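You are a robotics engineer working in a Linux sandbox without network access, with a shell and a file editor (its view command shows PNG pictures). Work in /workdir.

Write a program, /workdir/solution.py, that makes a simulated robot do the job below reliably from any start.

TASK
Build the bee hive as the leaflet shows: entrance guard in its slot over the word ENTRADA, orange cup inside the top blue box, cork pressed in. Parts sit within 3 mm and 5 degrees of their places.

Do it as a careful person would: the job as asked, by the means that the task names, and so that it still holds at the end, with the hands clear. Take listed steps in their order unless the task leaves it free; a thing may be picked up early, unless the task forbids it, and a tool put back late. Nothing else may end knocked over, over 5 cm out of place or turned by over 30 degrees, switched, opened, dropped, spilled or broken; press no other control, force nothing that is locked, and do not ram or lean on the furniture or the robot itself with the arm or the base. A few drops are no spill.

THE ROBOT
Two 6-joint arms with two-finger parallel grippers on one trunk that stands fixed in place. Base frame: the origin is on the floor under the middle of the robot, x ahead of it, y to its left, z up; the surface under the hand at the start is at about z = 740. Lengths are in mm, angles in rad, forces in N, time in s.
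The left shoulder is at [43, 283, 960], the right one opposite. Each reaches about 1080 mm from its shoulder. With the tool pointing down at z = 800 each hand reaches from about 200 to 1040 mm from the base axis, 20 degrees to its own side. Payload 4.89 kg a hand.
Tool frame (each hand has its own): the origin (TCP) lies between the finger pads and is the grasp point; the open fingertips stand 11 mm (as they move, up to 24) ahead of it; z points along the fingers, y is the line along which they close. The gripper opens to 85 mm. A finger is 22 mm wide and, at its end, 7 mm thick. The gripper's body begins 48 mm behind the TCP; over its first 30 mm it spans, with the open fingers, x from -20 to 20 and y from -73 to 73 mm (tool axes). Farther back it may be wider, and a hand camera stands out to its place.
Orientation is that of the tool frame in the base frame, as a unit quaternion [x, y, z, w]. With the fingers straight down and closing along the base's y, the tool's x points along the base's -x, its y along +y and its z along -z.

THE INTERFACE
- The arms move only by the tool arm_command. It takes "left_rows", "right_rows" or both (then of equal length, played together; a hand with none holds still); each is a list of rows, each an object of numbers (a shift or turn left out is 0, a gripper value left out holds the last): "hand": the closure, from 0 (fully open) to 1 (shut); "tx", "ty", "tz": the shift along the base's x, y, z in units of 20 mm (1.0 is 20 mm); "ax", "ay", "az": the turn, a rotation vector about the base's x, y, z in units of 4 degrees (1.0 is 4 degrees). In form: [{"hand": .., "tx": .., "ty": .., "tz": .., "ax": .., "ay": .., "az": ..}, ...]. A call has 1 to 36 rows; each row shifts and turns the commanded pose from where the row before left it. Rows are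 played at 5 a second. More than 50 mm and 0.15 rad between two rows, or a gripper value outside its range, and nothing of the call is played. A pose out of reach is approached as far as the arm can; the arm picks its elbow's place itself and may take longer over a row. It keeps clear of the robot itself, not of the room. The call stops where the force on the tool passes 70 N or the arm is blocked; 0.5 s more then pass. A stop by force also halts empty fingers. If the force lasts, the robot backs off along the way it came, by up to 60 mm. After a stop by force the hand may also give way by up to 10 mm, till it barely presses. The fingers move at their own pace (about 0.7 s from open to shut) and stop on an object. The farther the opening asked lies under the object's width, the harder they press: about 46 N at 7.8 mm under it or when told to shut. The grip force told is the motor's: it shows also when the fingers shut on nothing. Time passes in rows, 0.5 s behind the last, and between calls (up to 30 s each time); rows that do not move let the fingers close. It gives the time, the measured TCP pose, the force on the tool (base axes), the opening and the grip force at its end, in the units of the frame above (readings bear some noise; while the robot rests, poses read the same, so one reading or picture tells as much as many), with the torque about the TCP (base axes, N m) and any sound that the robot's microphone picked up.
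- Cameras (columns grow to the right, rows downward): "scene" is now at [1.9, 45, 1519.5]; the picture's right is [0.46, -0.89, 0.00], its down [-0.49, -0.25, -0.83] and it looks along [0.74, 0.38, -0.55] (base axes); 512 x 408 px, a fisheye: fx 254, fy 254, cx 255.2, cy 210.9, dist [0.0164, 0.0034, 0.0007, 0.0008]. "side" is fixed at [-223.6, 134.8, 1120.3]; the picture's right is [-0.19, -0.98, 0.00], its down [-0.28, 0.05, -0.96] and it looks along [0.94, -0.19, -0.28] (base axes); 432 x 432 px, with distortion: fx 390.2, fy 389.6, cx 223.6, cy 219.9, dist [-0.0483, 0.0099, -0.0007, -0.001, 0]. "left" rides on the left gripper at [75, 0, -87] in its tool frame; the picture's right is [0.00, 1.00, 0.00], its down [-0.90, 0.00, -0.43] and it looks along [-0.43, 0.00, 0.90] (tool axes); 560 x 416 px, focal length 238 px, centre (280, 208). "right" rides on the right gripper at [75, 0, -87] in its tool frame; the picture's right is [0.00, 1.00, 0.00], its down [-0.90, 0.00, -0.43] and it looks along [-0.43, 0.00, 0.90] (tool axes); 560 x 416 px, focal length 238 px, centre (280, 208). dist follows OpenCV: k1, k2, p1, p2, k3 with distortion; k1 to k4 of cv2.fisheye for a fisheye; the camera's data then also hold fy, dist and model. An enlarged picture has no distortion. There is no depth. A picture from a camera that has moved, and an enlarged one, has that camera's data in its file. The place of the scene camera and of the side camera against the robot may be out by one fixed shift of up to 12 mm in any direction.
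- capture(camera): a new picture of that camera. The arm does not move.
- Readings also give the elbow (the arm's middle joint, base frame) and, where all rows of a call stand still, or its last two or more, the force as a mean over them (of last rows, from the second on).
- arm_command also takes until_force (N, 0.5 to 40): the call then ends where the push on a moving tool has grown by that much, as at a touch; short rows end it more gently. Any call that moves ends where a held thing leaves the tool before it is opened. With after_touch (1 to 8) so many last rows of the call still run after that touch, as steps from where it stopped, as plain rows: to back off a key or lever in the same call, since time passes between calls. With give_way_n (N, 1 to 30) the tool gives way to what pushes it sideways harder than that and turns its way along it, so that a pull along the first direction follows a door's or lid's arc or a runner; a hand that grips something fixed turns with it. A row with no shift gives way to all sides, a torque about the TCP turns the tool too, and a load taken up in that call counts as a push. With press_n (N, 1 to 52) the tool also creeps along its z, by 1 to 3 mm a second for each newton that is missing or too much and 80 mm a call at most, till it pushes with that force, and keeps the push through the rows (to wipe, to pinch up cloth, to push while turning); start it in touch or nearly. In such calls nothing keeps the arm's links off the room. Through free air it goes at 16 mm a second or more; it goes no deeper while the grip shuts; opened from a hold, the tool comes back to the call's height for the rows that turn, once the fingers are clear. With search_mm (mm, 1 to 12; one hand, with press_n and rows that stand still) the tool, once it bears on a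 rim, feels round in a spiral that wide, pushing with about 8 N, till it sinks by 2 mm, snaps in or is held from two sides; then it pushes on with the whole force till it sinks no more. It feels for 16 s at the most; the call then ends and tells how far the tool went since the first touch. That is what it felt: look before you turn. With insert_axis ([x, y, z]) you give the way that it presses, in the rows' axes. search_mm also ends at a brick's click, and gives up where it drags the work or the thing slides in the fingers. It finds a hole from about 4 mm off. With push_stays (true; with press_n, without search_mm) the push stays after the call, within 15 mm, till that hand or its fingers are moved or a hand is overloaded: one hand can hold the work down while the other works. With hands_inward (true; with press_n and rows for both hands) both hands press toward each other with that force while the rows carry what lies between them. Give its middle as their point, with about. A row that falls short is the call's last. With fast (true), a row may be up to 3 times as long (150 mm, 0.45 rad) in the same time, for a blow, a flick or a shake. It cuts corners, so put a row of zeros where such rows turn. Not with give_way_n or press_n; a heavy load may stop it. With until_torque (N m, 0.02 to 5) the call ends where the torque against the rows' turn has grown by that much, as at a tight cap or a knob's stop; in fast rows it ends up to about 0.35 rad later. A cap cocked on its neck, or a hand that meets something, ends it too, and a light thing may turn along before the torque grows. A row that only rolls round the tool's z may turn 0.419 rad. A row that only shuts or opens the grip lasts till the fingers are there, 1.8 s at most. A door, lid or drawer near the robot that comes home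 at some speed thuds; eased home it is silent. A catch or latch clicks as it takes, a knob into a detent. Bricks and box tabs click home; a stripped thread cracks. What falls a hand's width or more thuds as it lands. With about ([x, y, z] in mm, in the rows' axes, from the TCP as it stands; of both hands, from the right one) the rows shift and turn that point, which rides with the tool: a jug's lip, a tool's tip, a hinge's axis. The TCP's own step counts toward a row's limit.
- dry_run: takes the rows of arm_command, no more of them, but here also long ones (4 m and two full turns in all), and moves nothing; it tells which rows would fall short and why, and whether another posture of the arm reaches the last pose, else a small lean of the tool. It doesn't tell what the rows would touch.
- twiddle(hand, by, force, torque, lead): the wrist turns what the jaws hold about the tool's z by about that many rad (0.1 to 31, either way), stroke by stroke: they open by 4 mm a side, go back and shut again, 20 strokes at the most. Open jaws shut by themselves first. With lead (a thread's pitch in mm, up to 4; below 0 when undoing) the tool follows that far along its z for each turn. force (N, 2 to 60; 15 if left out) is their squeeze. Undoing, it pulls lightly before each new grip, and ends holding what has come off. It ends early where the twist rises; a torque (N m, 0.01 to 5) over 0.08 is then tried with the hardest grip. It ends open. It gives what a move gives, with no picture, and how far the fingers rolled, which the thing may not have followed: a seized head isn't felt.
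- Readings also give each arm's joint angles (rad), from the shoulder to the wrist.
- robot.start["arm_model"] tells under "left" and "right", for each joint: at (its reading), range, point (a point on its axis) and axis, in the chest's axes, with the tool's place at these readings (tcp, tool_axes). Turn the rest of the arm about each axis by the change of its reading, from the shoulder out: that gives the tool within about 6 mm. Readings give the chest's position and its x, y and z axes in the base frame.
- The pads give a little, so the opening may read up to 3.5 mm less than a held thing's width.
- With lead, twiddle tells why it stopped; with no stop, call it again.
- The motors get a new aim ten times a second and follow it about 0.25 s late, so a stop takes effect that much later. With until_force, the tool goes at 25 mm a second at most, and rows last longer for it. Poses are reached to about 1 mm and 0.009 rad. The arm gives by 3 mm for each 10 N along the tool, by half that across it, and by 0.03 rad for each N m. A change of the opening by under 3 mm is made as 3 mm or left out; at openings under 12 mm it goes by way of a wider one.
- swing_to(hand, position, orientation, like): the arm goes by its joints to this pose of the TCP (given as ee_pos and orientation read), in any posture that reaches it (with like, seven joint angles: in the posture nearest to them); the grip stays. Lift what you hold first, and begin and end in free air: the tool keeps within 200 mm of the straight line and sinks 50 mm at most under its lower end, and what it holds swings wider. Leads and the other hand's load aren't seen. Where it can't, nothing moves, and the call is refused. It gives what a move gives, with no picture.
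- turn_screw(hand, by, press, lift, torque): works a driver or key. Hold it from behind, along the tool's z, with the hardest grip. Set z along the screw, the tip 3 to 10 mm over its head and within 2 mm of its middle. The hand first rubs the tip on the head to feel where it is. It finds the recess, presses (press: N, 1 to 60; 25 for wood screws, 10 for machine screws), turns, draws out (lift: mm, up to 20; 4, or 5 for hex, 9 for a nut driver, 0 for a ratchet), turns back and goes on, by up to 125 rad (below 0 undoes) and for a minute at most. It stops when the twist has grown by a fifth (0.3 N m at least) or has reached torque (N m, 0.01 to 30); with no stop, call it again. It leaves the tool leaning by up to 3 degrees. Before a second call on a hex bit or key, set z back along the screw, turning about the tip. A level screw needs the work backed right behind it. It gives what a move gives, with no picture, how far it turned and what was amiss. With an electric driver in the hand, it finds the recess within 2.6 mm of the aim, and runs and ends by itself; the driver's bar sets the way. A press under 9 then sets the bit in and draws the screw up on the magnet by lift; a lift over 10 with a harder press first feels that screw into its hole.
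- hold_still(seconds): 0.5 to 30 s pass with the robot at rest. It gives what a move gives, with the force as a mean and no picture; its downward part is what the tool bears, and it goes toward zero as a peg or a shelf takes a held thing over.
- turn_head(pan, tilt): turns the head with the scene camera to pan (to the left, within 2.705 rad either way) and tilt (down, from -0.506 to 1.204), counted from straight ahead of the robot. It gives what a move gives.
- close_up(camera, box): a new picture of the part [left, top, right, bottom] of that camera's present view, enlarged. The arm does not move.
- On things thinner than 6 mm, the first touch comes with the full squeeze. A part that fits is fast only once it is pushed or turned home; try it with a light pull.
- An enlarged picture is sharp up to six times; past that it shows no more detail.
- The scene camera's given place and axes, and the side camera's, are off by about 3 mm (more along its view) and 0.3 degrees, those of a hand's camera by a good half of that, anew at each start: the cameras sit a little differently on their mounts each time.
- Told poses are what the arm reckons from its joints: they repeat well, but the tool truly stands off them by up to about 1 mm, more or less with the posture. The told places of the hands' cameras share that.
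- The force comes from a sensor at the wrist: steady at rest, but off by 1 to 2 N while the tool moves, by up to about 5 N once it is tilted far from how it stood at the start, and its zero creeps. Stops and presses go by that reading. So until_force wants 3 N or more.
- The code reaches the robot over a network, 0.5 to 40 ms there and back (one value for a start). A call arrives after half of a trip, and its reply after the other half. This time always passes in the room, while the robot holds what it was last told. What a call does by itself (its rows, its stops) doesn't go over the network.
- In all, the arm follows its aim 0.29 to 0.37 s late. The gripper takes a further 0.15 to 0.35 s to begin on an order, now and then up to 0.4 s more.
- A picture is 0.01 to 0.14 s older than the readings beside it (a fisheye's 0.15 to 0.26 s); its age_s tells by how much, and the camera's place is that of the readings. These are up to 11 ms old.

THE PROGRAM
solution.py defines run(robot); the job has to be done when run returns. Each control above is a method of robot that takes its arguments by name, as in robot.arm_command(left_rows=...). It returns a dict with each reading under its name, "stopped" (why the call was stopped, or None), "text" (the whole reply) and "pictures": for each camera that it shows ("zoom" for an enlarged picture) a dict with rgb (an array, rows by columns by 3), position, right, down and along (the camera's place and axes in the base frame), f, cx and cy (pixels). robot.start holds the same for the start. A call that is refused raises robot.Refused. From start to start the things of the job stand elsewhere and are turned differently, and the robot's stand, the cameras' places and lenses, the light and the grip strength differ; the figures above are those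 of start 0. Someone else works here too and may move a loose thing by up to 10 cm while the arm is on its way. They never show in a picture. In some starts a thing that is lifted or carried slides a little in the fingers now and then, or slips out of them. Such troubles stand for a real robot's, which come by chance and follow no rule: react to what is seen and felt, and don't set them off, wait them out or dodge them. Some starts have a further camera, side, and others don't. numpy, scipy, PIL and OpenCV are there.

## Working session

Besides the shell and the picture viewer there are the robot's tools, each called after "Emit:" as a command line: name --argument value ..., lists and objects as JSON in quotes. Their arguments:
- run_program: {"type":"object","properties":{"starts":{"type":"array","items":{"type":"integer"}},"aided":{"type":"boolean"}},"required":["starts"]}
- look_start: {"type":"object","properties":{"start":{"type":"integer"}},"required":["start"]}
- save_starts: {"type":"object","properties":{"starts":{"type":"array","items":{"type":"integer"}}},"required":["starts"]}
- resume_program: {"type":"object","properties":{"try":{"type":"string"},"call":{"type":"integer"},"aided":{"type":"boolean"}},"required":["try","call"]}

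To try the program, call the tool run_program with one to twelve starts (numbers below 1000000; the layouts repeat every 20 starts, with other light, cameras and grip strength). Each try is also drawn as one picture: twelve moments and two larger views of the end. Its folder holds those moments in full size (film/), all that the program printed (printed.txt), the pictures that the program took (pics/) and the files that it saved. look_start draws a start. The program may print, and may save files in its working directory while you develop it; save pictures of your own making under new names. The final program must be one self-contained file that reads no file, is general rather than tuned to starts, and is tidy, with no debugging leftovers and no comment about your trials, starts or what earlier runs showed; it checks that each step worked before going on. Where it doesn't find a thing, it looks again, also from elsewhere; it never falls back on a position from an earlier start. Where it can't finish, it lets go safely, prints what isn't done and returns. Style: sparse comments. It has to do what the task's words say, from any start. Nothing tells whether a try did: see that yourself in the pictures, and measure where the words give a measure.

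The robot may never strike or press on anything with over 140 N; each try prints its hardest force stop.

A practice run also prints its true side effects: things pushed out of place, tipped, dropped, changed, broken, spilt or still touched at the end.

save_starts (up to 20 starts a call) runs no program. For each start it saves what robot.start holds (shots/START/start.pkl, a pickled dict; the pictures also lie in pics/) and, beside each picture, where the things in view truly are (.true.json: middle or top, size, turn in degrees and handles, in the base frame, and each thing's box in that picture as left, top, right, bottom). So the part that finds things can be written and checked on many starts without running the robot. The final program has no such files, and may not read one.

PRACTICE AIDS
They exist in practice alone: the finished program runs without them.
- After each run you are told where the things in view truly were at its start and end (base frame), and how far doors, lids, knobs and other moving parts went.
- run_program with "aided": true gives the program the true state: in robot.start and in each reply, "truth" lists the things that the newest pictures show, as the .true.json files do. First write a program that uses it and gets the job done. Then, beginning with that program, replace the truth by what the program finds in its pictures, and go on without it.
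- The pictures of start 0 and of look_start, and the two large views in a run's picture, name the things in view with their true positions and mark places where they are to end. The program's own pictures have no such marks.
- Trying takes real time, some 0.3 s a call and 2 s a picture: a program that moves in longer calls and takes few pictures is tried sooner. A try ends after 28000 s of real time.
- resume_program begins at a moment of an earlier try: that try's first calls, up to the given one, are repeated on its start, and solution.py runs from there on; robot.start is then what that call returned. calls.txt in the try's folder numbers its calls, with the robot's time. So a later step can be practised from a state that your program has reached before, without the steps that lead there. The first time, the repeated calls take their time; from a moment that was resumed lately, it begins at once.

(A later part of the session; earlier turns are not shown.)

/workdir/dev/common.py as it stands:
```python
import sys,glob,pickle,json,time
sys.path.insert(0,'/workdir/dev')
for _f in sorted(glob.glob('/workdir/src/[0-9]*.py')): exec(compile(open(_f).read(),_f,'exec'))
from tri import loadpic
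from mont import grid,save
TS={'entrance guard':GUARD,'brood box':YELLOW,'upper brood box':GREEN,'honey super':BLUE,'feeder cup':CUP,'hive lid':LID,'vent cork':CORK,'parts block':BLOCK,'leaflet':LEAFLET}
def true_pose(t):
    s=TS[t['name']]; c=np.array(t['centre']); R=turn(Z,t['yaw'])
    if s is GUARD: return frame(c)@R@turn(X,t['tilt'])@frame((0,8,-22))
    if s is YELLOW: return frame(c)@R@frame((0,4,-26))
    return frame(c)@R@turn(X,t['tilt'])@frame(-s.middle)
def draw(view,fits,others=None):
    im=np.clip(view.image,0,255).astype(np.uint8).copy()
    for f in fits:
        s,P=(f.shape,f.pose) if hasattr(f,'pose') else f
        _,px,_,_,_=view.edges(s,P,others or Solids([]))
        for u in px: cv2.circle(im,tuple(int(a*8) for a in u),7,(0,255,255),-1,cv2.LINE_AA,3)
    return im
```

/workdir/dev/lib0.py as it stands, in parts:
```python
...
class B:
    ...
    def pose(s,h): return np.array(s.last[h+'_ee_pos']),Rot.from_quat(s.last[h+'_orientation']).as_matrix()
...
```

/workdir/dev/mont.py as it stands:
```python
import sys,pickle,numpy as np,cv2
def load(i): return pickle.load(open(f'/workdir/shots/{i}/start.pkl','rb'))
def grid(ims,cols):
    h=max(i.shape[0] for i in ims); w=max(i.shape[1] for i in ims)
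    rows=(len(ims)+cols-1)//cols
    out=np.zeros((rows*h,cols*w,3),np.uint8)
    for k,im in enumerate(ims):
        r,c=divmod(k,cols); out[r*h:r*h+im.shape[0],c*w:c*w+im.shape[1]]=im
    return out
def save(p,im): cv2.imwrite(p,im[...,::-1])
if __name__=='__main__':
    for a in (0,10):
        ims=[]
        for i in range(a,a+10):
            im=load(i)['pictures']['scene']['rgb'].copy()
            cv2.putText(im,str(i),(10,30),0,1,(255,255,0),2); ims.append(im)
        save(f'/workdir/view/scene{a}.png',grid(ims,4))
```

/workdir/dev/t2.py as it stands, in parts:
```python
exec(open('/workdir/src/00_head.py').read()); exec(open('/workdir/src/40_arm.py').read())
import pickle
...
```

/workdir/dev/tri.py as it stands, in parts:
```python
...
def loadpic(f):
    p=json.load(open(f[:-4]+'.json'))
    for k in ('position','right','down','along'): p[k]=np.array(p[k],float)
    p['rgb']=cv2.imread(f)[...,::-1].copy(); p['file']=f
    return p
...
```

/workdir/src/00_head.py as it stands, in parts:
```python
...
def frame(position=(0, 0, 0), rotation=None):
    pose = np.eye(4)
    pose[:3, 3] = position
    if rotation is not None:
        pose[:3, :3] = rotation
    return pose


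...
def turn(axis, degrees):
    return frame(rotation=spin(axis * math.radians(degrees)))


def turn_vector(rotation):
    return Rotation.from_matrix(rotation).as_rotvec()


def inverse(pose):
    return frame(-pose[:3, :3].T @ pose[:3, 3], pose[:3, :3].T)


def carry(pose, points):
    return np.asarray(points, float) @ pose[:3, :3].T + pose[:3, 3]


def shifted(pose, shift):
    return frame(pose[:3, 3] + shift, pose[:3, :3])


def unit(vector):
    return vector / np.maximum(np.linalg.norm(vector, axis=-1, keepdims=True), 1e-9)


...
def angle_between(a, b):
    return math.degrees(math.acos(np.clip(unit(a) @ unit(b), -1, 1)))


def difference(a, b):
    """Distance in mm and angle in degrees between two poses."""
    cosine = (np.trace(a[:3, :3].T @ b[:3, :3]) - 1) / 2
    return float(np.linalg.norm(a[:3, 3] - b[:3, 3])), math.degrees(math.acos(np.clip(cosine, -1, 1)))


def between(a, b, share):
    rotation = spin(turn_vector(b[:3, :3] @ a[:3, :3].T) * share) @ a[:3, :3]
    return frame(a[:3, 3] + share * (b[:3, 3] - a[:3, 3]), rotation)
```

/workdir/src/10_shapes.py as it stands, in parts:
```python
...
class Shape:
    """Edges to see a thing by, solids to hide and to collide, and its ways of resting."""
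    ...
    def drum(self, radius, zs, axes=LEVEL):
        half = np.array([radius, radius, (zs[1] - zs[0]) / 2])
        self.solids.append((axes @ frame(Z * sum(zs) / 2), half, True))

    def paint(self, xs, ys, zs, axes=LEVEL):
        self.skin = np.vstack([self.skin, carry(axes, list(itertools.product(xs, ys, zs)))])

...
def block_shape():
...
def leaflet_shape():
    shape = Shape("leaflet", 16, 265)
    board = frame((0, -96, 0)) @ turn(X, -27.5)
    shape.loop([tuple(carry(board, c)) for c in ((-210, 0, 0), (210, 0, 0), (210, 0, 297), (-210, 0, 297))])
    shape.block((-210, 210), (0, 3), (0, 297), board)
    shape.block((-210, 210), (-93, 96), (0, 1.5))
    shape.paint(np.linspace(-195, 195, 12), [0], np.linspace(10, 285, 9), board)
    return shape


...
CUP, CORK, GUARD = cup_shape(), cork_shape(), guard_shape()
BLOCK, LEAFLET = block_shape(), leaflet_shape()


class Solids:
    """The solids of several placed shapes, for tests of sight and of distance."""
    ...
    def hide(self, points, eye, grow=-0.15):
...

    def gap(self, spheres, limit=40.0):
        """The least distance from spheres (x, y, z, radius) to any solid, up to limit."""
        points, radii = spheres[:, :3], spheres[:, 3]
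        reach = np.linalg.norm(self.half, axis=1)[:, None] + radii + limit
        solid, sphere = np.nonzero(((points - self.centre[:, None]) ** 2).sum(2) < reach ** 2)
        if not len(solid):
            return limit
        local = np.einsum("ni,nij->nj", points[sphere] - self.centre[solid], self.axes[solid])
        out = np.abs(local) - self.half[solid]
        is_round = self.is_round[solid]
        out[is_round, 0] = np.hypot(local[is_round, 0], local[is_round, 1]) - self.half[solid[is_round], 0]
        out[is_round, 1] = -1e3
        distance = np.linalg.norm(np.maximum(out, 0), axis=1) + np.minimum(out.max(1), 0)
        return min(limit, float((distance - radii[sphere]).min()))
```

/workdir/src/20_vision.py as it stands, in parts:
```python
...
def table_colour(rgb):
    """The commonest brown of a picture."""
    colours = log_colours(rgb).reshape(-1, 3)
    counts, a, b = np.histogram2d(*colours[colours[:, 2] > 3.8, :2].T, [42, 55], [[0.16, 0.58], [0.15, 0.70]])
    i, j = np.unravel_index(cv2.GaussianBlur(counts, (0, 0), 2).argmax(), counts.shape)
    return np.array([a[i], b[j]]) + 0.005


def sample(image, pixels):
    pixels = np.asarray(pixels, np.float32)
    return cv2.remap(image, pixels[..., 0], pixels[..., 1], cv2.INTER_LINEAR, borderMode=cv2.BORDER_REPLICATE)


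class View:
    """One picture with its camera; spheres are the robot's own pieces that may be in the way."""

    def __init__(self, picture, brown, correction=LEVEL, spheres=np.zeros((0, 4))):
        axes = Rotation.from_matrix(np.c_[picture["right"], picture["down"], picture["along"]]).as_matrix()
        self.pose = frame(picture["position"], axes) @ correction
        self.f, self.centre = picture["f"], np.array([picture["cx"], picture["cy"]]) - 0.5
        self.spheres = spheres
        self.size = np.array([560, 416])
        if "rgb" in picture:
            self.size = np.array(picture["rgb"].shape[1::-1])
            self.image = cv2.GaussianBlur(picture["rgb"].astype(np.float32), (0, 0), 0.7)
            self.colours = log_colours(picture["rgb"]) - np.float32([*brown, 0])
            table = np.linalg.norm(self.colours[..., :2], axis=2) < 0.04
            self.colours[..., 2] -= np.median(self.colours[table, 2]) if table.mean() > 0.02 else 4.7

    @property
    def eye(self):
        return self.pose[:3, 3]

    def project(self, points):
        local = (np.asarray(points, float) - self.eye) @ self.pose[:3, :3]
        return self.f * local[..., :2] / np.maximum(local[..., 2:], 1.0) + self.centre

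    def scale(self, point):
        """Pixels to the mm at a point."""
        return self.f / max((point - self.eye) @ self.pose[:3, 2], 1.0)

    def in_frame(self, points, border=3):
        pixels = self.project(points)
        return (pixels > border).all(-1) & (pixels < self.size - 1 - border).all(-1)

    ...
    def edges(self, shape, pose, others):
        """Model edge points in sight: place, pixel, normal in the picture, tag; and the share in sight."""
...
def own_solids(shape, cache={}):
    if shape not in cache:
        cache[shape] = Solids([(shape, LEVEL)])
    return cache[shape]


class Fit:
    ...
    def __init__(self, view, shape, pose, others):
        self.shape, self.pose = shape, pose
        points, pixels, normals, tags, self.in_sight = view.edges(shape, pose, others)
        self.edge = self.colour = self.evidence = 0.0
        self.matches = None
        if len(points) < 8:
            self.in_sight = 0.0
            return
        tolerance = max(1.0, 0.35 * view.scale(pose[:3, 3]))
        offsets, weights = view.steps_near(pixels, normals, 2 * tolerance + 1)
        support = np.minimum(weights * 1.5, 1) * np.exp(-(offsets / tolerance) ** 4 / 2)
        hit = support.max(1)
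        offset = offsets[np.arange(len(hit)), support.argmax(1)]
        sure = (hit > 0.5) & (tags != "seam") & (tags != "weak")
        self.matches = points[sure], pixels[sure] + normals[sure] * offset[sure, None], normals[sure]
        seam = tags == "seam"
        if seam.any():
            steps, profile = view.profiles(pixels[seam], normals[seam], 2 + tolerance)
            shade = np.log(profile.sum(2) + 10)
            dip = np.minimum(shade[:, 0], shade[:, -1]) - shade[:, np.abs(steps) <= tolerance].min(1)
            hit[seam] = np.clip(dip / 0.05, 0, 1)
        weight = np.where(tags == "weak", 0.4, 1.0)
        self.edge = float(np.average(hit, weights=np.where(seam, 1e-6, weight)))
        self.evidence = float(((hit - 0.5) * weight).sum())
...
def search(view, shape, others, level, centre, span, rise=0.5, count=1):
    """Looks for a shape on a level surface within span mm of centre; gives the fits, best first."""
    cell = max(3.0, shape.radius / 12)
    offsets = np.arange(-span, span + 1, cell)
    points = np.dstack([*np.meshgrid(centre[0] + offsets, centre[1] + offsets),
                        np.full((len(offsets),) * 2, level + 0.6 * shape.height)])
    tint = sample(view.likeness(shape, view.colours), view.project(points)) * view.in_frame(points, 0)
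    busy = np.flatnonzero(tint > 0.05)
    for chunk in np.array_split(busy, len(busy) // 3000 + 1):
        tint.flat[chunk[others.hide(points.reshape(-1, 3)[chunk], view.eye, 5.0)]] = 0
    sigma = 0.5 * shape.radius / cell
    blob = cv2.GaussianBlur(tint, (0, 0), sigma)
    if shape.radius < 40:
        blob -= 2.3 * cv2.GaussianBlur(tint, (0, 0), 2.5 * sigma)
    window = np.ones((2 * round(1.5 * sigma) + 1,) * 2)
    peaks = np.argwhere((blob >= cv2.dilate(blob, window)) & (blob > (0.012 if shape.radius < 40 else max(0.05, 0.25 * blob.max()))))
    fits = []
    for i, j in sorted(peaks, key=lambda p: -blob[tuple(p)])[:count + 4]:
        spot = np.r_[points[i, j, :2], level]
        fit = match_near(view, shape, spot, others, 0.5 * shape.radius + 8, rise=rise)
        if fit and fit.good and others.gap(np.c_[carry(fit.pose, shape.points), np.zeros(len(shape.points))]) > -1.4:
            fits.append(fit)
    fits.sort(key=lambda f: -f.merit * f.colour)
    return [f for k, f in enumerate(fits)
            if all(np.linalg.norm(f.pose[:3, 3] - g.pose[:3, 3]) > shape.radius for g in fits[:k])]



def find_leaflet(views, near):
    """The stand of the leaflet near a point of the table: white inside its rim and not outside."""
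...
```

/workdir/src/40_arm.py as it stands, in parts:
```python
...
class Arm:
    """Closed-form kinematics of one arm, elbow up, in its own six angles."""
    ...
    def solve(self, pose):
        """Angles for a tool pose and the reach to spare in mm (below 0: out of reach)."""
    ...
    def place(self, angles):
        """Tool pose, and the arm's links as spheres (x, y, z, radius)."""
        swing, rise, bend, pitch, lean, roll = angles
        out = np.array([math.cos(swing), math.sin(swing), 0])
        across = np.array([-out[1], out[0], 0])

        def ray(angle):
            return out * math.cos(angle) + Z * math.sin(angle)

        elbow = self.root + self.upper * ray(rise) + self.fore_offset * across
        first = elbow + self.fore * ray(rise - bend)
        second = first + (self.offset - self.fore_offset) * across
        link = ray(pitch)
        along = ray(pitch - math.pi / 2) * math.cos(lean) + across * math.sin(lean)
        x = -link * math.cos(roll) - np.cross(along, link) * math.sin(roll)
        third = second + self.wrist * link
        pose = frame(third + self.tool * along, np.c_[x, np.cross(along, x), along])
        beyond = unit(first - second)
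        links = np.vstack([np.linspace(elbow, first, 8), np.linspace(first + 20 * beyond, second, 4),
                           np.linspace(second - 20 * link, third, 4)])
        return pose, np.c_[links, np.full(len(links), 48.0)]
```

View /workdir/view/a.png

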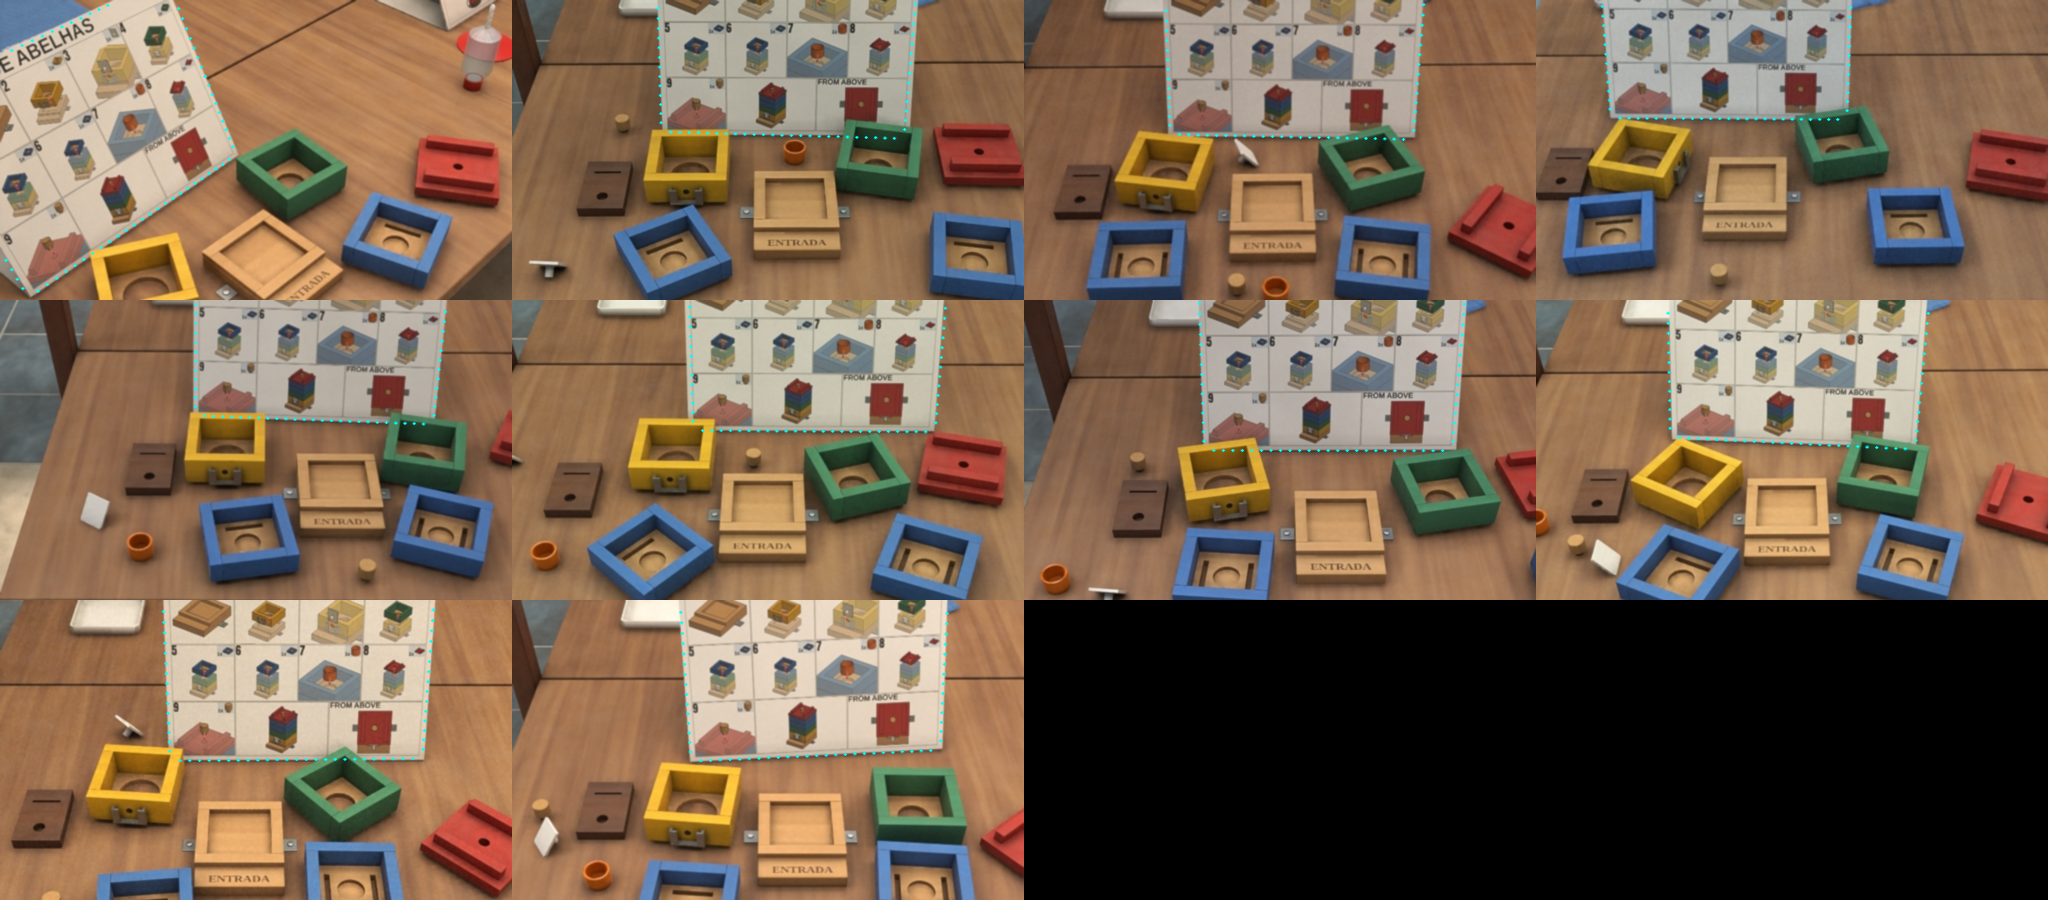

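```bash
cd /workdir && cat runs/005_start11/pics/002_zoom.json; echo; cat runs/008_start20/pics/011_left.json; echo; cat runs/008_start20/pics/005_zoom.json; echo; python3 -c "
import pickle
for i in (3,7,12):
    s=pickle.load(open(f'/workdir/shots/{i}/start.pkl','rb'));print({k:v for k,v in s.items() if k in('left_ee_pos','left_orientation','right_ee_pos','right_orientation')}); p=s['pictures']['left']; print({k:v for k,v in p.items() if k!='rgb'})
print(s.keys())"; ls runs/006_start11 runs/007_start11; head -c 1500 runs/007_start11/printed.txt
```

```text
{"position": [604.5, 20.0, 1017.0], "right": [0.0001, 1.0, 0.0019], "down": [0.9035, -0.0009, 0.4287], "along": [0.4287, 0.0016, -0.9035], "f": 581.6, "cx": 282.4, "cy": 208.0, "age_s": 0.036}
{"position": [258.3, 288.3, 1023.5], "right": [-0.0032, 1.0, -0.0001], "down": [0.8193, 0.0027, 0.5732], "along": [0.5732, 0.0018, -0.8193], "f": 237.7, "cx": 280.0, "cy": 208.0, "age_s": 0.019}
{"position": [-5.8, 36.0, 1497.5], "right": [0.4097, -0.9122, 0.0], "down": [-0.6668, -0.2995, -0.6824], "along": [0.6225, 0.2796, -0.731], "f": 709.6, "cx": 253.1, "cy": 255.4, "age_s": 0.23}
{'left_ee_pos': [606.7, 181.5, 1073.0], 'left_orientation': [0.002, 1.0, 0.0, 0.001], 'right_ee_pos': [679.9, -312.9, 1072.7], 'right_orientation': [0.0, 1.0, 0.0, 0.0]}
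{'position': array([ 531.4,  181.8, 1159.5]), 'right': array([0.0048, 1.    , 0.0011]), 'down': array([ 0.9017, -0.0047,  0.4324]), 'along': array([ 0.4324, -0.0011, -0.9017]), 'f': 237.7, 'cx': 280.0, 'cy': 208.0, 'age_s': 0.03}
{'left_ee_pos': [593.1, 131.3, 1082.7], 'left_orientation': [0.003, 1.0, 0.002, 0.0], 'right_ee_pos': [632.3, -412.6, 1064.7], 'right_orientation': [-0.001, 1.0, 0.0, 0.0]}
{'position': array([ 517.9,  131.6, 1169.4]), 'right': array([0.0053, 1.    , 0.0042]), 'down': array([ 0.9026, -0.0066,  0.4305]), 'along': array([ 0.4305,  0.0016, -0.9026]), 'f': 237.7, 'cx': 280.0, 'cy': 208.0, 'age_s': 0.035}
{'left_ee_pos': [544.9, 130.9, 1005.1], 'left_orientation': [0.001, 1.0, 0.0, 0.0], 'right_ee_pos': [627.5, -342.1, 1065.8], 'right_orientation': [0.001, 1.0, 0.0, 0.0]}
{'position': array([ 469.8,  130.9, 1091.9]), 'right': array([1.8e-03, 1.0e+00, 8.0e-04]), 'down': array([ 0.9027, -0.002 ,  0.4301]), 'along': array([ 0.4301, -0.    , -0.9027]), 'f': 237.7, 'cx': 280.0, 'cy': 208.0, 'age_s': 0.047}
dict_keys(['stopped', 'text', 'time', 'left_ee_pos', 'left_orientation', 'left_ft_force', 'left_wrist_torque', 'left_finger_gap', 'left_grip_force', 'left_joint angles', 'left_elbow', 'right_ee_pos', 'right_orientation', 'right_ft_force', 'right_wrist_torque', 'right_finger_gap', 'right_grip_force', 'right_joint angles', 'right_elbow', 'chest position', 'chest axes', 'head pan, tilt', 'pictures', 'arm_model'])
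runs/006_start11:
calls.txt
film
film.png
pics
printed.txt
solution.py

runs/007_start11:
calls.txt
film
film.png
pics
printed.txt
solution.py
go 1.7 [700.3, 60.1, 900.1] [0.0, 1.0, 0.001, -0.001] [-0.2, -0.3, 0.6]
still 2.5 [700.3, 60.3, 899.9] [0.0, 1.0, 0.0, 0.0] [-0.1, 0.0, 0.1]
still 3.4 [700.3, 60.3, 900.0] [0.0, 1.0, 0.0, 0.0] [-0.2, -0.2, 0.2]
step 0.3 4.2 [700.3, 60.3, 900.0] [0.0, 1.0, 0.0, 0.0] [-0.3, -0.1, 0.2]
step 0.3 5.1 [701.1, 61.3, 900.0] [0.0, 1.0, 0.0, 0.0] [-0.3, -0.1, 0.2]
step 0.3 5.9 [700.9, 61.1, 900.1] [0.0, 1.0, 0.0, 0.0] [-0.5, -0.2, 0.2]
step -0.3 6.8 [700.9, 61.1, 900.0] [0.0, 1.0, 0.0, 0.0] [-0.3, -0.1, 0.1]
step -0.3 7.6 [700.9, 61.1, 900.0] [0.0, 1.0, 0.0, 0.0] [-0.3, -0.3, 0.2]
step -0.3 8.5 [699.7, 60.2, 900.1] [0.0, 1.0, 0.0, 0.0] [-0.4, 0.4, 0.6]
step 1 9.3 [701.1, 61.2, 900.0] [0.0, 1.0, 0.0, 0.0] [-0.4, 0.5, 0.1]
step -1 10.2 [699.8, 60.0, 899.9] [0.0, 1.0, 0.0, 0.0] [-0.3, -0.2, 0.6]
turn 0.2 11.0 [699.8, 60.0, 899.9] [0.0, 1.0, 0.0, 0.0] [-0.3, -0.2, 0.6]
turn 0.2 11.8 [699.9, 59.9, 899.9] [-0.004, 1.0, 0.004, 0.0] [-0.4, -0.1, 0.4]
turn -0.2 12.7 [699.9, 60.1, 899.9] [-0.004, 1.0, 0.004, 0.0] [-0.5, -0.2, 0.4]
turn -0.2 13.6 [699.9, 60.1, 899.9] [0.0, 1.0, 0.0, 0.0] [-0.1, 0.1, 0.8]
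down 14.6 [700.1, 60.3, 859.8] [0.0, 1.0, 0.0, 0.0] [-0.4, 0.1, 0.4]
up 15.6 [699.8, 60.0, 899.8] [0.0, 1.0, 0.0, 0.0] [-1.0, 0.5, 0.4]
down 16.7 [700.0, 60.3, 860.3] [0.0, 1.0, 0.0, 0.0] [-0.9, -0.1, 0.5]
up 17.7 [699.7, 60.1, 900.0] [0.0, 1.0, 0.0, 0.0] [-0.4, 0.2, 0.3]
down 18.8 [700.0, 60.0, 859.6] [0.0, 1.0, 0.0, 0.0] [-1.0, 0.2, 0.7]
up 19.8 [699.8, 60.2, 900.0] [0.0, 1.0, 0.0, 0.0] [-0.6, 
```

```bash
cd /workdir && python3 - <<'E'
s=open('src/10_shapes.py').read()
a=s.index('    def gap(self')
s=s[:a]+'''    def gaps(self, spheres, limit=60.0):
        """How far each sphere (x, y, z, radius) is from the nearest solid, up to limit."""
        points, radii = spheres[:, :3], spheres[:, 3]
        reach = np.linalg.norm(self.half, axis=1)[:, None] + radii + limit
        squared = (self.centre ** 2).sum(1)[:, None] + (points ** 2).sum(1) - 2 * self.centre @ points.T
        solid, sphere = np.nonzero(squared < reach ** 2)
        local = np.einsum("ni,nij->nj", points[sphere] - self.centre[solid], self.axes[solid])
        out = np.abs(local) - self.half[solid]
        is_round = self.is_round[solid]
        out[is_round, 0] = np.hypot(local[is_round, 0], local[is_round, 1]) - self.half[solid[is_round], 0]
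        out[is_round, 1] = -1e3
        distance = np.linalg.norm(np.maximum(out, 0), axis=1) + np.minimum(out.max(1), 0)
        gaps = np.full(len(spheres), limit)
        np.minimum.at(gaps, sphere, distance - radii[sphere])
        return gaps


def balls(points, radius):
    points = np.reshape(np.array(list(points), float), (-1, 3))
    return np.c_[points, np.full(len(points), float(radius))]


def moved(pose, spheres):
    return np.c_[carry(pose, spheres[:, :3]), spheres[:, 3]]
'''
s=s.replace('''BLOCK, LEAFLET = block_shape(), leaflet_shape()
''','''BLOCK, LEAFLET = block_shape(), leaflet_shape()
POST = Shape("unknown thing", 1, 170)
POST.drum(26, (0, 170))
''')
s=s.replace('''    shape.paint(np.linspace(-195, 195, 12), [0], np.linspace(10, 285, 9), board)
''','')
open('src/10_shapes.py','w').write(s)
s=open('src/20_vision.py').read()
s=s.replace("others.gap(np.c_[carry(fit.pose, shape.points), np.zeros(len(shape.points))]) > -1.4","others.gaps(balls(carry(fit.pose, shape.points), 0)).min() > -4")
s=s.replace('''        axes = Rotation.from_matrix(np.c_[picture["right"], picture["down"], picture["along"]]).as_matrix()
        self.pose = frame(picture["position"], axes) @ correction
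''','''        self.pose = camera_pose(picture) @ correction
''')
s=s.replace('''class View:''','''def camera_pose(picture):
    axes = Rotation.from_matrix(np.c_[picture["right"], picture["down"], picture["along"]])
    return frame(picture["position"], axes.as_matrix())


class View:''')
s=s.replace('''        self.size = np.array([560, 416])
''','''        self.size = 2 * self.centre + 1
''')
s=s.replace('''        self.edge = self.colour = self.evidence = 0.0
        self.matches = None
''','''        self.edge = self.colour = self.evidence = self.rails = 0.0
''')
s=s.replace('''        offset = offsets[np.arange(len(hit)), support.argmax(1)]
        sure = (hit > 0.5) & (tags != "seam") & (tags != "weak")
        self.matches = points[sure], pixels[sure] + normals[sure] * offset[sure, None], normals[sure]
''','''        self.rails = float((hit[tags == "rail"] - 0.5).sum())
''')
s=s.replace("points, pixels, normals, tags, self.in_sight = view.edges(shape, pose, others)\n        self.edge","_, pixels, normals, tags, self.in_sight = view.edges(shape, pose, others)\n        self.edge")
s=s.replace('''        if len(points) < 8:
            self.in_sight = 0.0''','''        if len(pixels) < 8:
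            self.in_sight = 0.0''')
s=s.replace('''    @property
    def merit(self):''','''    @property
    def sure(self):
        return self.good and self.edge > 0.7

    @property
    def merit(self):''')
open('src/20_vision.py','w').write(s)
s=open('src/40_arm.py').read()
s=s.replace("return pose, np.c_[links, np.full(len(links), 48.0)]","return pose, balls(links, 48)")
s+='''

DOWN = frame(rotation=np.diag([-1.0, 1.0, -1.0]))
OPEN = 85.0
HOUSING = np.vstack([balls(itertools.product([0], [-18, 0, 18], [-69]), 20),
                     balls(itertools.product([0], [-40, -20, 0, 20, 40], [-92]), 20),
                     balls(itertools.product([0], [0], range(-112, -311, -33)), 40),
                     balls([(-42, 0, -102)], 17)])
CAMERA = np.vstack([balls([(80, 0, -99)], 22), balls([(52, 0, -104)], 16)])


def fingertip(opening):
    """How far the fingertips stand ahead of the TCP."""
    return math.sqrt(57.15 ** 2 - (opening / 2 - 4.9) ** 2) - 32.3


def pads(opening):
    half, tip = opening / 2, fingertip(opening)
    return np.vstack([balls(itertools.product([-7.8, -2.6, 2.6, 7.8], [-half - 3.5, half + 3.5], [tip - 3.3]), 3.5),
                      balls(itertools.product([-4.5, 4.5], [-half - 7, half + 7], tip - np.array([12, 21, 30])), 7)])


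def knuckles(opening):
    half, tip = opening / 2, fingertip(opening)
    outer = np.linspace((0, half + 22, tip - 48), (0, 52 + 0.1 * opening, -64 - 0.3 * opening), 4)
    inner = np.linspace((0, half + 9, tip - 43), (0, 14, -58), 4)
    one = np.vstack([balls(outer + k * 4 * X, 11) for k in (-1, 1)] + [balls(inner + k * 11 * X, 8) for k in (-1, 1)]
                    + [balls([(0, half + 12, tip - 42)], 11)])
    return np.vstack([one, one * [1, -1, 1, 1]])
'''
open('src/40_arm.py','w').write(s)
E
cat > /tmp/a.py <<'E'
exec(open('/workdir/dev/common.py').read())
ims=[]
fs=sorted(glob.glob('runs/006_start11/pics/*_left.png'))+sorted(glob.glob('runs/007_start11/pics/*_left.png'))
print(len(fs))
for f,w in (('runs/008_start20/pics/011_left.png',85),):
    p=loadpic(f); v=View(p,[0.3,0.3]); M=frame((75,0,-87),np.c_[[0,1,0],[-0.9027,0,-0.4303],[-0.4303,0,0.9027]])
    tool=v.pose@inverse(M); im=p['rgb'].copy()
    for s in moved(tool,np.vstack([pads(w),knuckles(w),HOUSING[:3]])):
        u=v.project(s[:3]); cv2.circle(im,(int(u[0]),int(u[1])),int(s[3]*v.scale(s[:3])),(0,255,255),1)
    ims.append(im)
save('view/a.png',cv2.resize(grid(ims,2),None,fx=1.5,fy=1.5))
E
python3 /tmp/a.py
```

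```text
12
```

View /workdir/view/a.png

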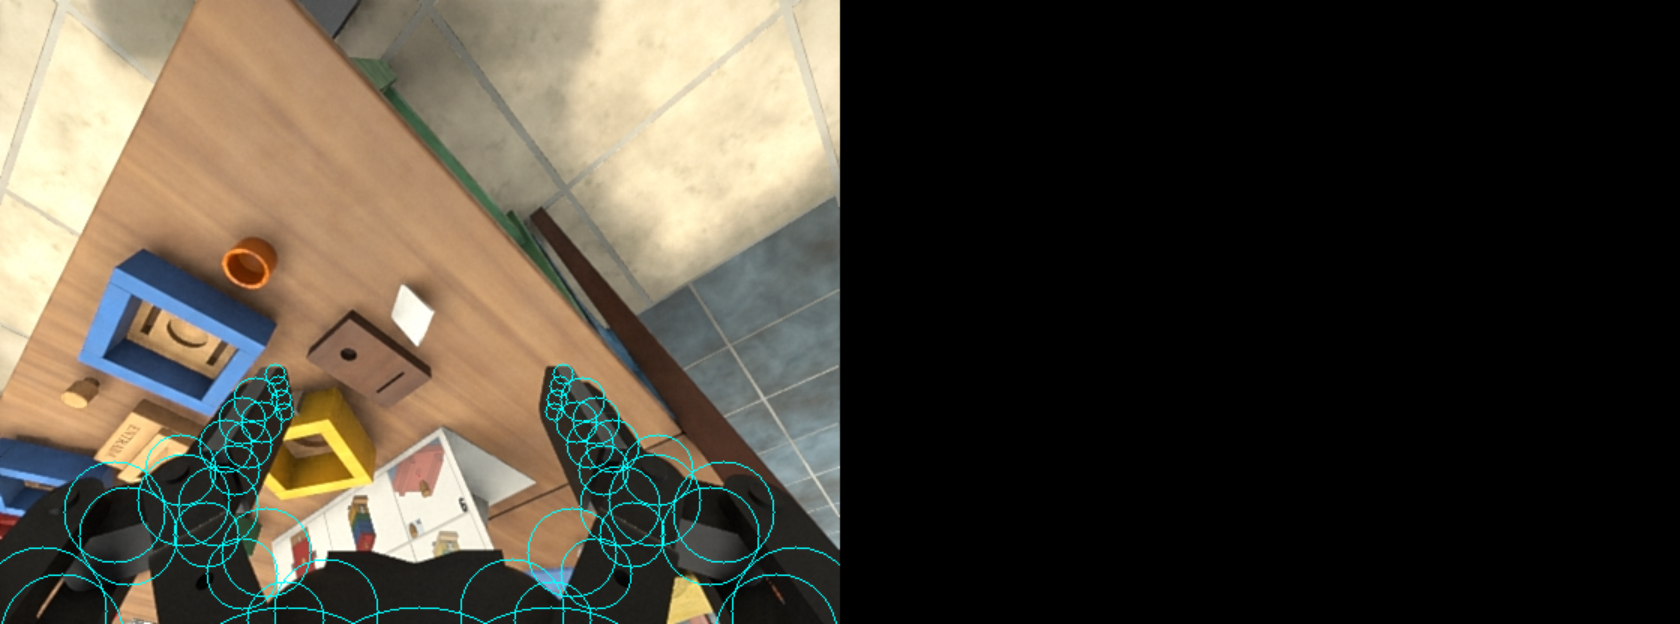

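```bash
cd /workdir && python3 - <<'E'
s=open('src/40_arm.py').read()
s=s.replace('''HOUSING = np.vstack([balls(itertools.product([0], [-18, 0, 18], [-69]), 20),
''','''HOUSING = np.vstack([balls(itertools.product([-10, 10], [-22, -7, 7, 22], [-60]), 12),
                     balls(itertools.product([0], [-18, 0, 18], [-73]), 20),
''')
open('src/40_arm.py','w').write(s)
E
cat > src/50_hand.py <<'E'


# ---------------------------------------------------------------- one hand

class Trouble(Exception):
    """A step went wrong in a way that calls for a fresh look."""


class Hand:
    def __init__(self, robot, readings, name):
        self.robot, self.readings, self.name = robot, readings, name
        self.arm = Arm(readings, name)
        self.lens = {key: value for key, value in readings["pictures"][name].items() if key != "rgb"}
        self.mount = inverse(self.pose) @ camera_pose(self.lens)
        self.correction, self.calibrated = LEVEL, False
        self.park = frame((420, 470 if name == "left" else -470, 1090)) @ DOWN
        self.load, self.hold, self.width = None, None, None

    @property
    def pose(self):
        return frame(self.readings[self.name + "_ee_pos"],
                     Rotation.from_quat(self.readings[self.name + "_orientation"]).as_matrix())

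    @property
    def force(self):
        return np.array(self.readings[self.name + "_ft_force"])

    @property
    def opening(self):
        return float(np.clip(self.readings[self.name + "_finger_gap"], 0, OPEN))

    def grips(self, width):
        return width - 4 < self.opening < width + 2.5

    def command(self, rows, **options):
        """Plays rows; tells whether they ran to their end."""
        reply = self.robot.arm_command(**{self.name + "_rows": rows}, **options)
        self.readings.update(reply)
        if reply["stopped"]: trace("STOP", self.name, reply["stopped"][:150], self.force)  #D
        return not reply["stopped"]

    def follow(self, poses, step=40.0, **options):
        rows, at = [], self.pose
        for pose in poses:
            distance, angle = difference(at, pose)
            count = max(1, math.ceil(distance / step), math.ceil(angle / 7.5))
            change = np.r_[(pose[:3, 3] - at[:3, 3]) / 20, np.degrees(turn_vector(pose[:3, :3] @ at[:3, :3].T)) / 4]
            rows += [dict(zip(("tx", "ty", "tz", "ax", "ay", "az"), (change / count).tolist()))] * count
            at = pose
        return all(self.command(rows[k:k + 36], **options) for k in range(0, len(rows), 36))

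    def rise(self, height, step=12.0):
        return self.follow([shifted(self.pose, height * Z)], step)

    def set_opening(self, opening):
        self.command([{"hand": float(np.clip(1 - opening / OPEN, 0, 1))}] * 3)

    def let_go(self, opening):
        self.set_opening(opening)
        self.load = None

    def in_the_way(self, tool):
        return moved(tool, np.vstack([pads(self.opening), knuckles(self.opening), HOUSING[:11]]))

    def preview(self, tool):
        """The view that the camera would have, without its picture."""
        view = View(self.lens, None, spheres=self.in_the_way(tool))
        view.pose = tool @ self.mount @ self.correction
        return view

    def look(self, brown, point=None, radius=None):
        """A picture, enlarged round a point if one is given, and the tool's pose for it."""
        if point is None:
            picture = self.robot.capture(camera=self.name)["pictures"][self.name]
        else:
            view = self.preview(self.pose)
            half = np.minimum(max(radius * view.scale(point), 40) * view.size / view.size[1], view.size / 2)
            middle = np.clip(view.project(point), half, view.size - half)
            box = [round(float(edge)) for edge in (*(middle - half), *(middle + half))]
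            picture = self.robot.close_up(camera=self.name, box=box)["pictures"]["zoom"]
        tool = camera_pose(picture) @ inverse(self.mount)
        view = View(picture, table_colour(picture["rgb"]) if brown is None else brown, self.correction, self.in_the_way(tool))
        view.tool = tool
        if self.load:
            self.load.pose = tool @ self.hold
        return view
E
cat > src/60_world.py <<'E'


# ---------------------------------------------------------------- what stands where

class Thing:
    def __init__(self, shape):
        self.shape, self.pose = shape, None
        self.placed = False
        self.not_at = []

    @property
    def middle(self):
        return carry(self.pose, self.shape.middle)

    @property
    def top(self):
        return carry(self.pose, self.shape.points)[:, 2].max()


class World:
    def __init__(self):
        self.level = 740.0
        self.things = [Thing(shape) for shape in (YELLOW, GREEN, BLUE, BLUE, LID, BASE, LEAFLET, BLOCK, CUP, CORK, GUARD)]
        self.posts, self.ground = [], np.zeros((0, 3))

    def all(self, shape):
        return [thing for thing in self.things if thing.shape is shape]

    def one(self, shape):
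        return self.all(shape)[0]

    def placed(self, *without):
        return [(t.shape, t.pose) for t in self.things if t.pose is not None and t not in without]

    def solids(self, *without):
        return Solids(self.placed(*without))

    def find(self, thing, views, rise=0.5):
        """Searches pictures of the whole table for a thing."""
        base = self.one(BASE)
        centre = np.array([750.0, 0, self.level]) if base.pose is None else base.pose[:3, 3]
        if thing.shape is LEAFLET:
            thing.pose = find_leaflet(views, centre)
            return
        others = self.solids(thing)
        fits = [fit for view in views for fit in search(view, thing.shape, others, self.level, centre, 640, rise, 2)
                if all(np.linalg.norm(fit.pose[:3, 3] - spot) > 30 for spot in thing.not_at)]
        fit = max(fits, key=lambda f: f.merit * f.colour, default=None)
        trace("find", thing.shape.name, fit)  #D
        thing.pose = fit and fit.pose

    def settle(self, shift):
        """Moves everything by the error of the head camera, and stands it on the table."""
        for thing in self.things:
            if thing.pose is not None:
                lowest = carry(thing.pose, thing.shape.points)[:, 2].min()
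                foot = min(resting_height(thing.shape, thing.pose), lowest)
                thing.pose = shifted(thing.pose, np.r_[shift[:2], self.level - foot])

    def map_table(self, views):
        """Notes where the table is free, and where something unknown stands on it."""
        cell, offsets = 10.0, np.arange(-700, 701, 10.0)
        base = self.one(BASE).pose[:3, 3]
        points = np.dstack([*np.meshgrid(base[0] + offsets, base[1] + offsets), np.full((len(offsets),) * 2, self.level)])
        bare, seen = np.zeros((2, *points.shape[:2]), bool)
        for view in views:
            colours = sample(view.colours, view.project(points))
            bare |= view.in_frame(points) & (np.linalg.norm(colours[..., :2], axis=2) < 0.11) & (colours[..., 2] > -0.7)
            seen |= view.in_frame(points)
        known, solids = np.zeros_like(bare), self.solids()
        for row, line in zip(known, points):
            row[:] = solids.hide(line + Z, views[0].eye, 7.0)

        def morph(mask, operation, size):
            disc = cv2.getStructuringElement(cv2.MORPH_ELLIPSE, (2 * round(size / cell / 2) + 1,) * 2)
            return cv2.morphologyEx(mask.astype(np.uint8), operation, disc) > 0

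        free = morph(bare | known, cv2.MORPH_OPEN, 20)
        unknown = morph(morph(free, cv2.MORPH_CLOSE, 140) & seen & ~free, cv2.MORPH_OPEN, 20)
        self.posts = [(POST, frame(point)) for point in points[::2, ::2][unknown[::2, ::2]]]
        roomy = morph(morph(free, cv2.MORPH_CLOSE, 20) & ~unknown, cv2.MORPH_ERODE, 100)
        self.ground = points[::3, ::3][roomy[::3, ::3]]


def resting_height(shape, pose):
    """Height of the lowest corner of a shape's flat solids."""
    heights = [carry(pose @ axes, (0, 0, 0))[2] - np.abs((pose @ axes)[2, :3]) @ half
               for axes, half, is_round in shape.solids if not is_round]
    return min(heights, default=np.inf)
E
cat > src/70_plan.py <<'E'


# ---------------------------------------------------------------- grasps

class Grasp:
    """The tool in a part's frame, given by the point between the shut fingertips."""

    def __init__(self, tips, rotation, width, opening, squeeze, cost=0.0):
        self.pose = frame(tips) @ rotation @ frame(-Z * fingertip(width))
        self.width, self.opening, self.squeeze, self.cost = width, opening, squeeze, cost


def corner_dip(tilt):
    return 11 * abs(math.sin(math.radians(tilt)))


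def wall_grasps(shape):
    for quarter, flip, tilt in itertools.product(range(4), (0, 180), (0, -12, 12, -24, 24)):
        side = turn(Z, 90 * quarter)
        tips = carry(side, (0, -(OUTER + INNER) / 2, shape.height - 25 + corner_dip(tilt)))
        yield Grasp(tips, side @ turn(Z, flip) @ DOWN @ turn(Y, tilt), OUTER - INNER, 40, 0)


def cleat_grasps():
    for x, flip, tilt in itertools.product((-44.8, 44.8), (90, -90), (0, -10, 10, -20, 20)):
        yield Grasp((x, 0, 25.5 + corner_dip(tilt)), turn(Z, flip) @ DOWN @ turn(Y, tilt), 17.2, 40, 0)


def round_grasps(height, past, width, squeeze):
    for yaw, tilt in itertools.product(range(0, 360, 15), (0, 15, 30, 45, 60, 90, 120, 135, 150, 180)):
        for sign in (1, -1) if 0 < tilt < 180 else (1,):
            rotation = turn(Z, yaw) @ DOWN @ turn(Y, sign * tilt)
            reach = past if tilt % 90 == 0 else past - 0.55 * corner_dip(min(tilt % 90, 45))
            yield Grasp(height * Z + reach * rotation[:3, 2], rotation, width, width + 15, squeeze)


def guard_grasps():
    for flip, tilt in itertools.product((90, -90), (-20, -10, 0, 10, 19, 28, 38, 50)):
        rotation = turn(X, -tilt) @ turn(Z, flip) @ DOWN
        yield Grasp((0, -2.5, 30.5), rotation, 40, 56, 36, 0.4 * (flip > 0))


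def own_room(shape, grasp):
    spheres = np.vstack([pads(grasp.opening), knuckles(grasp.opening), HOUSING, CAMERA])
    return own_solids(shape).gaps(moved(grasp.pose, spheres)).min()


GRASPS = {shape: [grasp for grasp in grasps if own_room(shape, grasp) > 2] for shape, grasps in (
    (YELLOW, wall_grasps(YELLOW)), (GREEN, wall_grasps(GREEN)), (BLUE, wall_grasps(BLUE)), (LID, cleat_grasps()),
    (CUP, round_grasps(16, 7, 36, 33)), (CORK, round_grasps(18.5, 6, 24, 16)), (GUARD, guard_grasps()))}


# ---------------------------------------------------------------- planning

LOOSE_HEIGHT = 62.0


def body(opening, cache={}):
    """The gripper's spheres with their safety margins, and the room that each would like beyond."""
    opening = round(opening)
    if opening not in cache:
        groups = ((pads(opening), 1, 6), (knuckles(opening), 3, 14), (HOUSING, 6, 25), (CAMERA, 6, 25))
        cache[opening] = (np.vstack([spheres + [0, 0, 0, margin] for spheres, margin, _ in groups]),
                          np.concatenate([np.full(len(spheres), wish) for spheres, _, wish in groups]))
    return cache[opening]


def lean(pose):
    return angle_between(pose[:3, 2], -Z)


class Plan:
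    def __init__(self, cost, hand, grasp, goal, drop):
        self.cost, self.hand, self.grasp, self.goal, self.drop = cost, hand, grasp, goal, drop


class Planner:
    """Judges poses and paths of a hand among the given things."""

    def __init__(self, world, placed):
        self.level, self.solids = world.level, Solids(placed)
        self.unknown = Solids(world.posts)

    def gaps(self, spheres):
        return np.minimum(self.solids.gaps(spheres), spheres[:, 2] - spheres[:, 3] - self.level)

    @staticmethod
    def spheres(hand, angles, own):
        pose, links = hand.arm.place(angles)
        return np.vstack([moved(pose, own), links + [0, 0, 0, 12]])

    def strain(self, hand, pose, opening):
        """How awkward a pose is; infinite where it is out of reach or touches something."""
        angles, spare = hand.arm.solve(pose)
        if spare < 3 or lean(pose) > 62:
            return np.inf
        own, wish = body(opening)
        spheres = self.spheres(hand, angles, own)
        gaps = self.gaps(spheres)
        if gaps.min() < 0:
            return np.inf
        cramped = 1 - min(1.0, (gaps[:len(own)] / wish).min(), gaps[len(own):].min() / 40)
        unknown = max(0.0, 1 - self.unknown.gaps(spheres, 30).min() / 30)
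        return (3 * cramped ** 2 + 3 * min(unknown, 2) ** 2 + 2 * max(0, 1 - spare / 60) ** 2 + (lean(pose) / 35) ** 2
                + (angles[0] / 1.2) ** 2 + (angles[5] / 3) ** 2 / 2 + max(0, 1 - (hand.arm.roll_limit - abs(angles[5])) / 0.5))

    def line(self, hand, a, b, own):
        """Gaps of each sphere at steps along a straight move, or None out of reach."""
        count = max(1, math.ceil(difference(a, b)[0] / 14))
        solved = [hand.arm.solve(between(a, b, k / count)) for k in range(count + 1)]
        if min(spare for _, spare in solved[1:]) < 2:
            return None
        return self.gaps(np.vstack([self.spheres(hand, angles, own) for angles, _ in solved])).reshape(count + 1, -1)

    def can_rise(self, hand, pose, opening, height):
        gaps = self.line(hand, pose, shifted(pose, height * Z), body(opening)[0])
        return gaps is not None and gaps.min() >= 0

    def hover(self, thing, grasp):
        """The pose over a grasp from which the thing is looked at."""
        pose = thing.pose @ grasp.pose
        lowest = carry(pose, pads(grasp.opening)[:, :3])[:, 2].min() - 4
        return shifted(pose, Z * (max(thing.top + 18, self.level + LOOSE_HEIGHT + 6) - lowest))

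    def transfer(self, hands, thing, goals, most_drop=0.0, rise=45.0):
        """The best hand, grasp and goal for moving a thing."""
        options, known = [], {}
        for hand, grasp in itertools.product(hands, GRASPS[thing.shape]):
            cost = grasp.cost + self.strain(hand, thing.pose @ grasp.pose, grasp.opening)
            for goal in goals if cost < np.inf else ():
                pose = goal @ grasp.pose
                key = hand, np.rint(pose[:3] * [50, 50, 50, 2] + 0.01).astype(int).tobytes()
                if key not in known:
                    known[key] = self.release(hand, pose, grasp.opening, most_drop)
                if known[key][0] < np.inf:
                    options.append(Plan(cost + known[key][0], hand, grasp, goal, known[key][1]))
        for plan in sorted(options, key=lambda p: p.cost)[:200]:
            pick, opening = thing.pose @ plan.grasp.pose, plan.grasp.opening
            height = (self.hover(thing, plan.grasp) - pick)[2, 3]
            if (self.can_rise(plan.hand, pick, opening, height)
                    and self.can_rise(plan.hand, shifted(plan.goal @ plan.grasp.pose, plan.drop * Z), opening, rise)):
                return plan
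        return None

    def release(self, hand, pose, opening, most_drop):
        """Strain of the lowest pose, at most most_drop over the given one, in which the hand has room."""
        for drop in np.arange(0, most_drop + 0.1, 1.0):
            strain = self.strain(hand, shifted(pose, drop * Z), opening)
            if strain < np.inf:
                return strain + (drop / 16) ** 2, drop
        return np.inf, 0.0

    def exits(self, hand, pose, own):
        """Poses over this one that a straight move reaches, with the way's length."""
        inward = unit((hand.arm.root - pose[:3, 3]) * [1, 1, 0])
        found = [(0.0, pose)]
        for rise in (25, 55, 100, 160, 230, 310):
            for pull in (0, 0.25 * rise, 0.6 * rise, 1.2 * rise):
                via = shifted(pose, rise * Z + pull * inward)
                gaps = self.line(hand, pose, via, own)
                if gaps is not None and (gaps >= np.minimum(gaps[0] - 1.5, 0)).all():
                    found.append((rise + pull, via))
                    break
        return found

    def route(self, hand, goal):
        """Legs of a free path, each a list of poses; high enough to pass over any loose part."""
        own = body(hand.opening)[0]
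        if hand.load:
            own = np.vstack([own, balls(carry(hand.hold, hand.load.shape.points[::2]), 3)])
        start = hand.pose
        pairs = sorted(itertools.product(self.exits(hand, start, own), self.exits(hand, goal, own)),
                       key=lambda pair: pair[0][0] + pair[1][0])
        for wary, room in ((True, 14), (True, 4), (False, 4)):
            for (out, a), (back, b) in pairs:
                first, last = hand.arm.solve(a)[0], hand.arm.solve(b)[0]
                count = max(1, math.ceil(np.abs((last - first) * [1000, 900, 700, 350, 350, 150]).max() / 20))
                path = np.linspace(first, last, count + 1)
                if all(self.is_free(hand, path[k::4], own, room, wary) for k in range(min(4, len(path)))):
                    sweep = [hand.arm.place(angles)[0] for angles in path[2:-1:2]] + [b]
                    return [[a]] * bool(out) + [sweep] + [[goal]] * bool(back)
        return None

    def is_free(self, hand, path, own, room, wary):
        spheres = np.vstack([self.spheres(hand, angles, own) for angles in path])
        return ((spheres[:, 2] - spheres[:, 3]).min() > self.level + LOOSE_HEIGHT - 2
                and self.solids.gaps(spheres, room + 1).min() > room
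                and not (wary and self.unknown.gaps(spheres, room + 1).min() < room))

    def vantages(self, hands, thing, others, rotations=None, distances=(1.0,)):
        """Poses from which a hand camera sees a thing well, the best first."""
        reach = 60 + 0.8 * thing.shape.radius
        found = []
        for hand in hands:
            spots = [(35, 0, reach * distance) for distance in distances]
            if hand.load:
                spots = itertools.product((20, 65, 110), (0, -70, 70, -130, 130), (reach * 0.75, reach * 1.1, reach * 1.5))
            turns = rotations or [turn(Z, yaw) @ turn(Y, -tilt) @ DOWN
                                  for yaw in range(0, 360, 30) for tilt in (0, 20, 40)]
            for rotation, spot in itertools.product(turns, spots):
                pose = frame(thing.middle) @ frame(rotation=rotation[:3, :3]) @ frame(-np.array(spot))
                strain = self.strain(hand, pose, hand.opening)
                solids = Solids(others + ([(hand.load.shape, pose @ hand.hold)] if hand.load else []))
                if strain == np.inf or (hand.load and self.gaps(balls(
                        carry(pose @ hand.hold, hand.load.shape.points), 20)).min() < 0):
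                    continue
                view = hand.preview(pose)
                in_sight = view.edges(thing.shape, thing.pose, solids)[4]
                distance = np.linalg.norm(view.eye - thing.middle)
                found.append((0.5 * strain + 6 * (1 - in_sight) + distance / 100, hand, pose))
        return [(hand, pose) for _, hand, pose in sorted(found, key=lambda f: f[0])]
E
cat > dev/build.sh <<'E'
#!/bin/bash
# build.sh [final]: concatenates src into solution.py; "final" strips the trace lines
cd /workdir
if [ "$1" = final ]; then cat src/[0-8]*.py | grep -v '#D$' > solution.py; else cat src/[0-9]*.py > solution.py; fi
python3 -m py_compile solution.py && wc -l solution.py
E
chmod +x dev/build.sh
```

```text
(no output)
```

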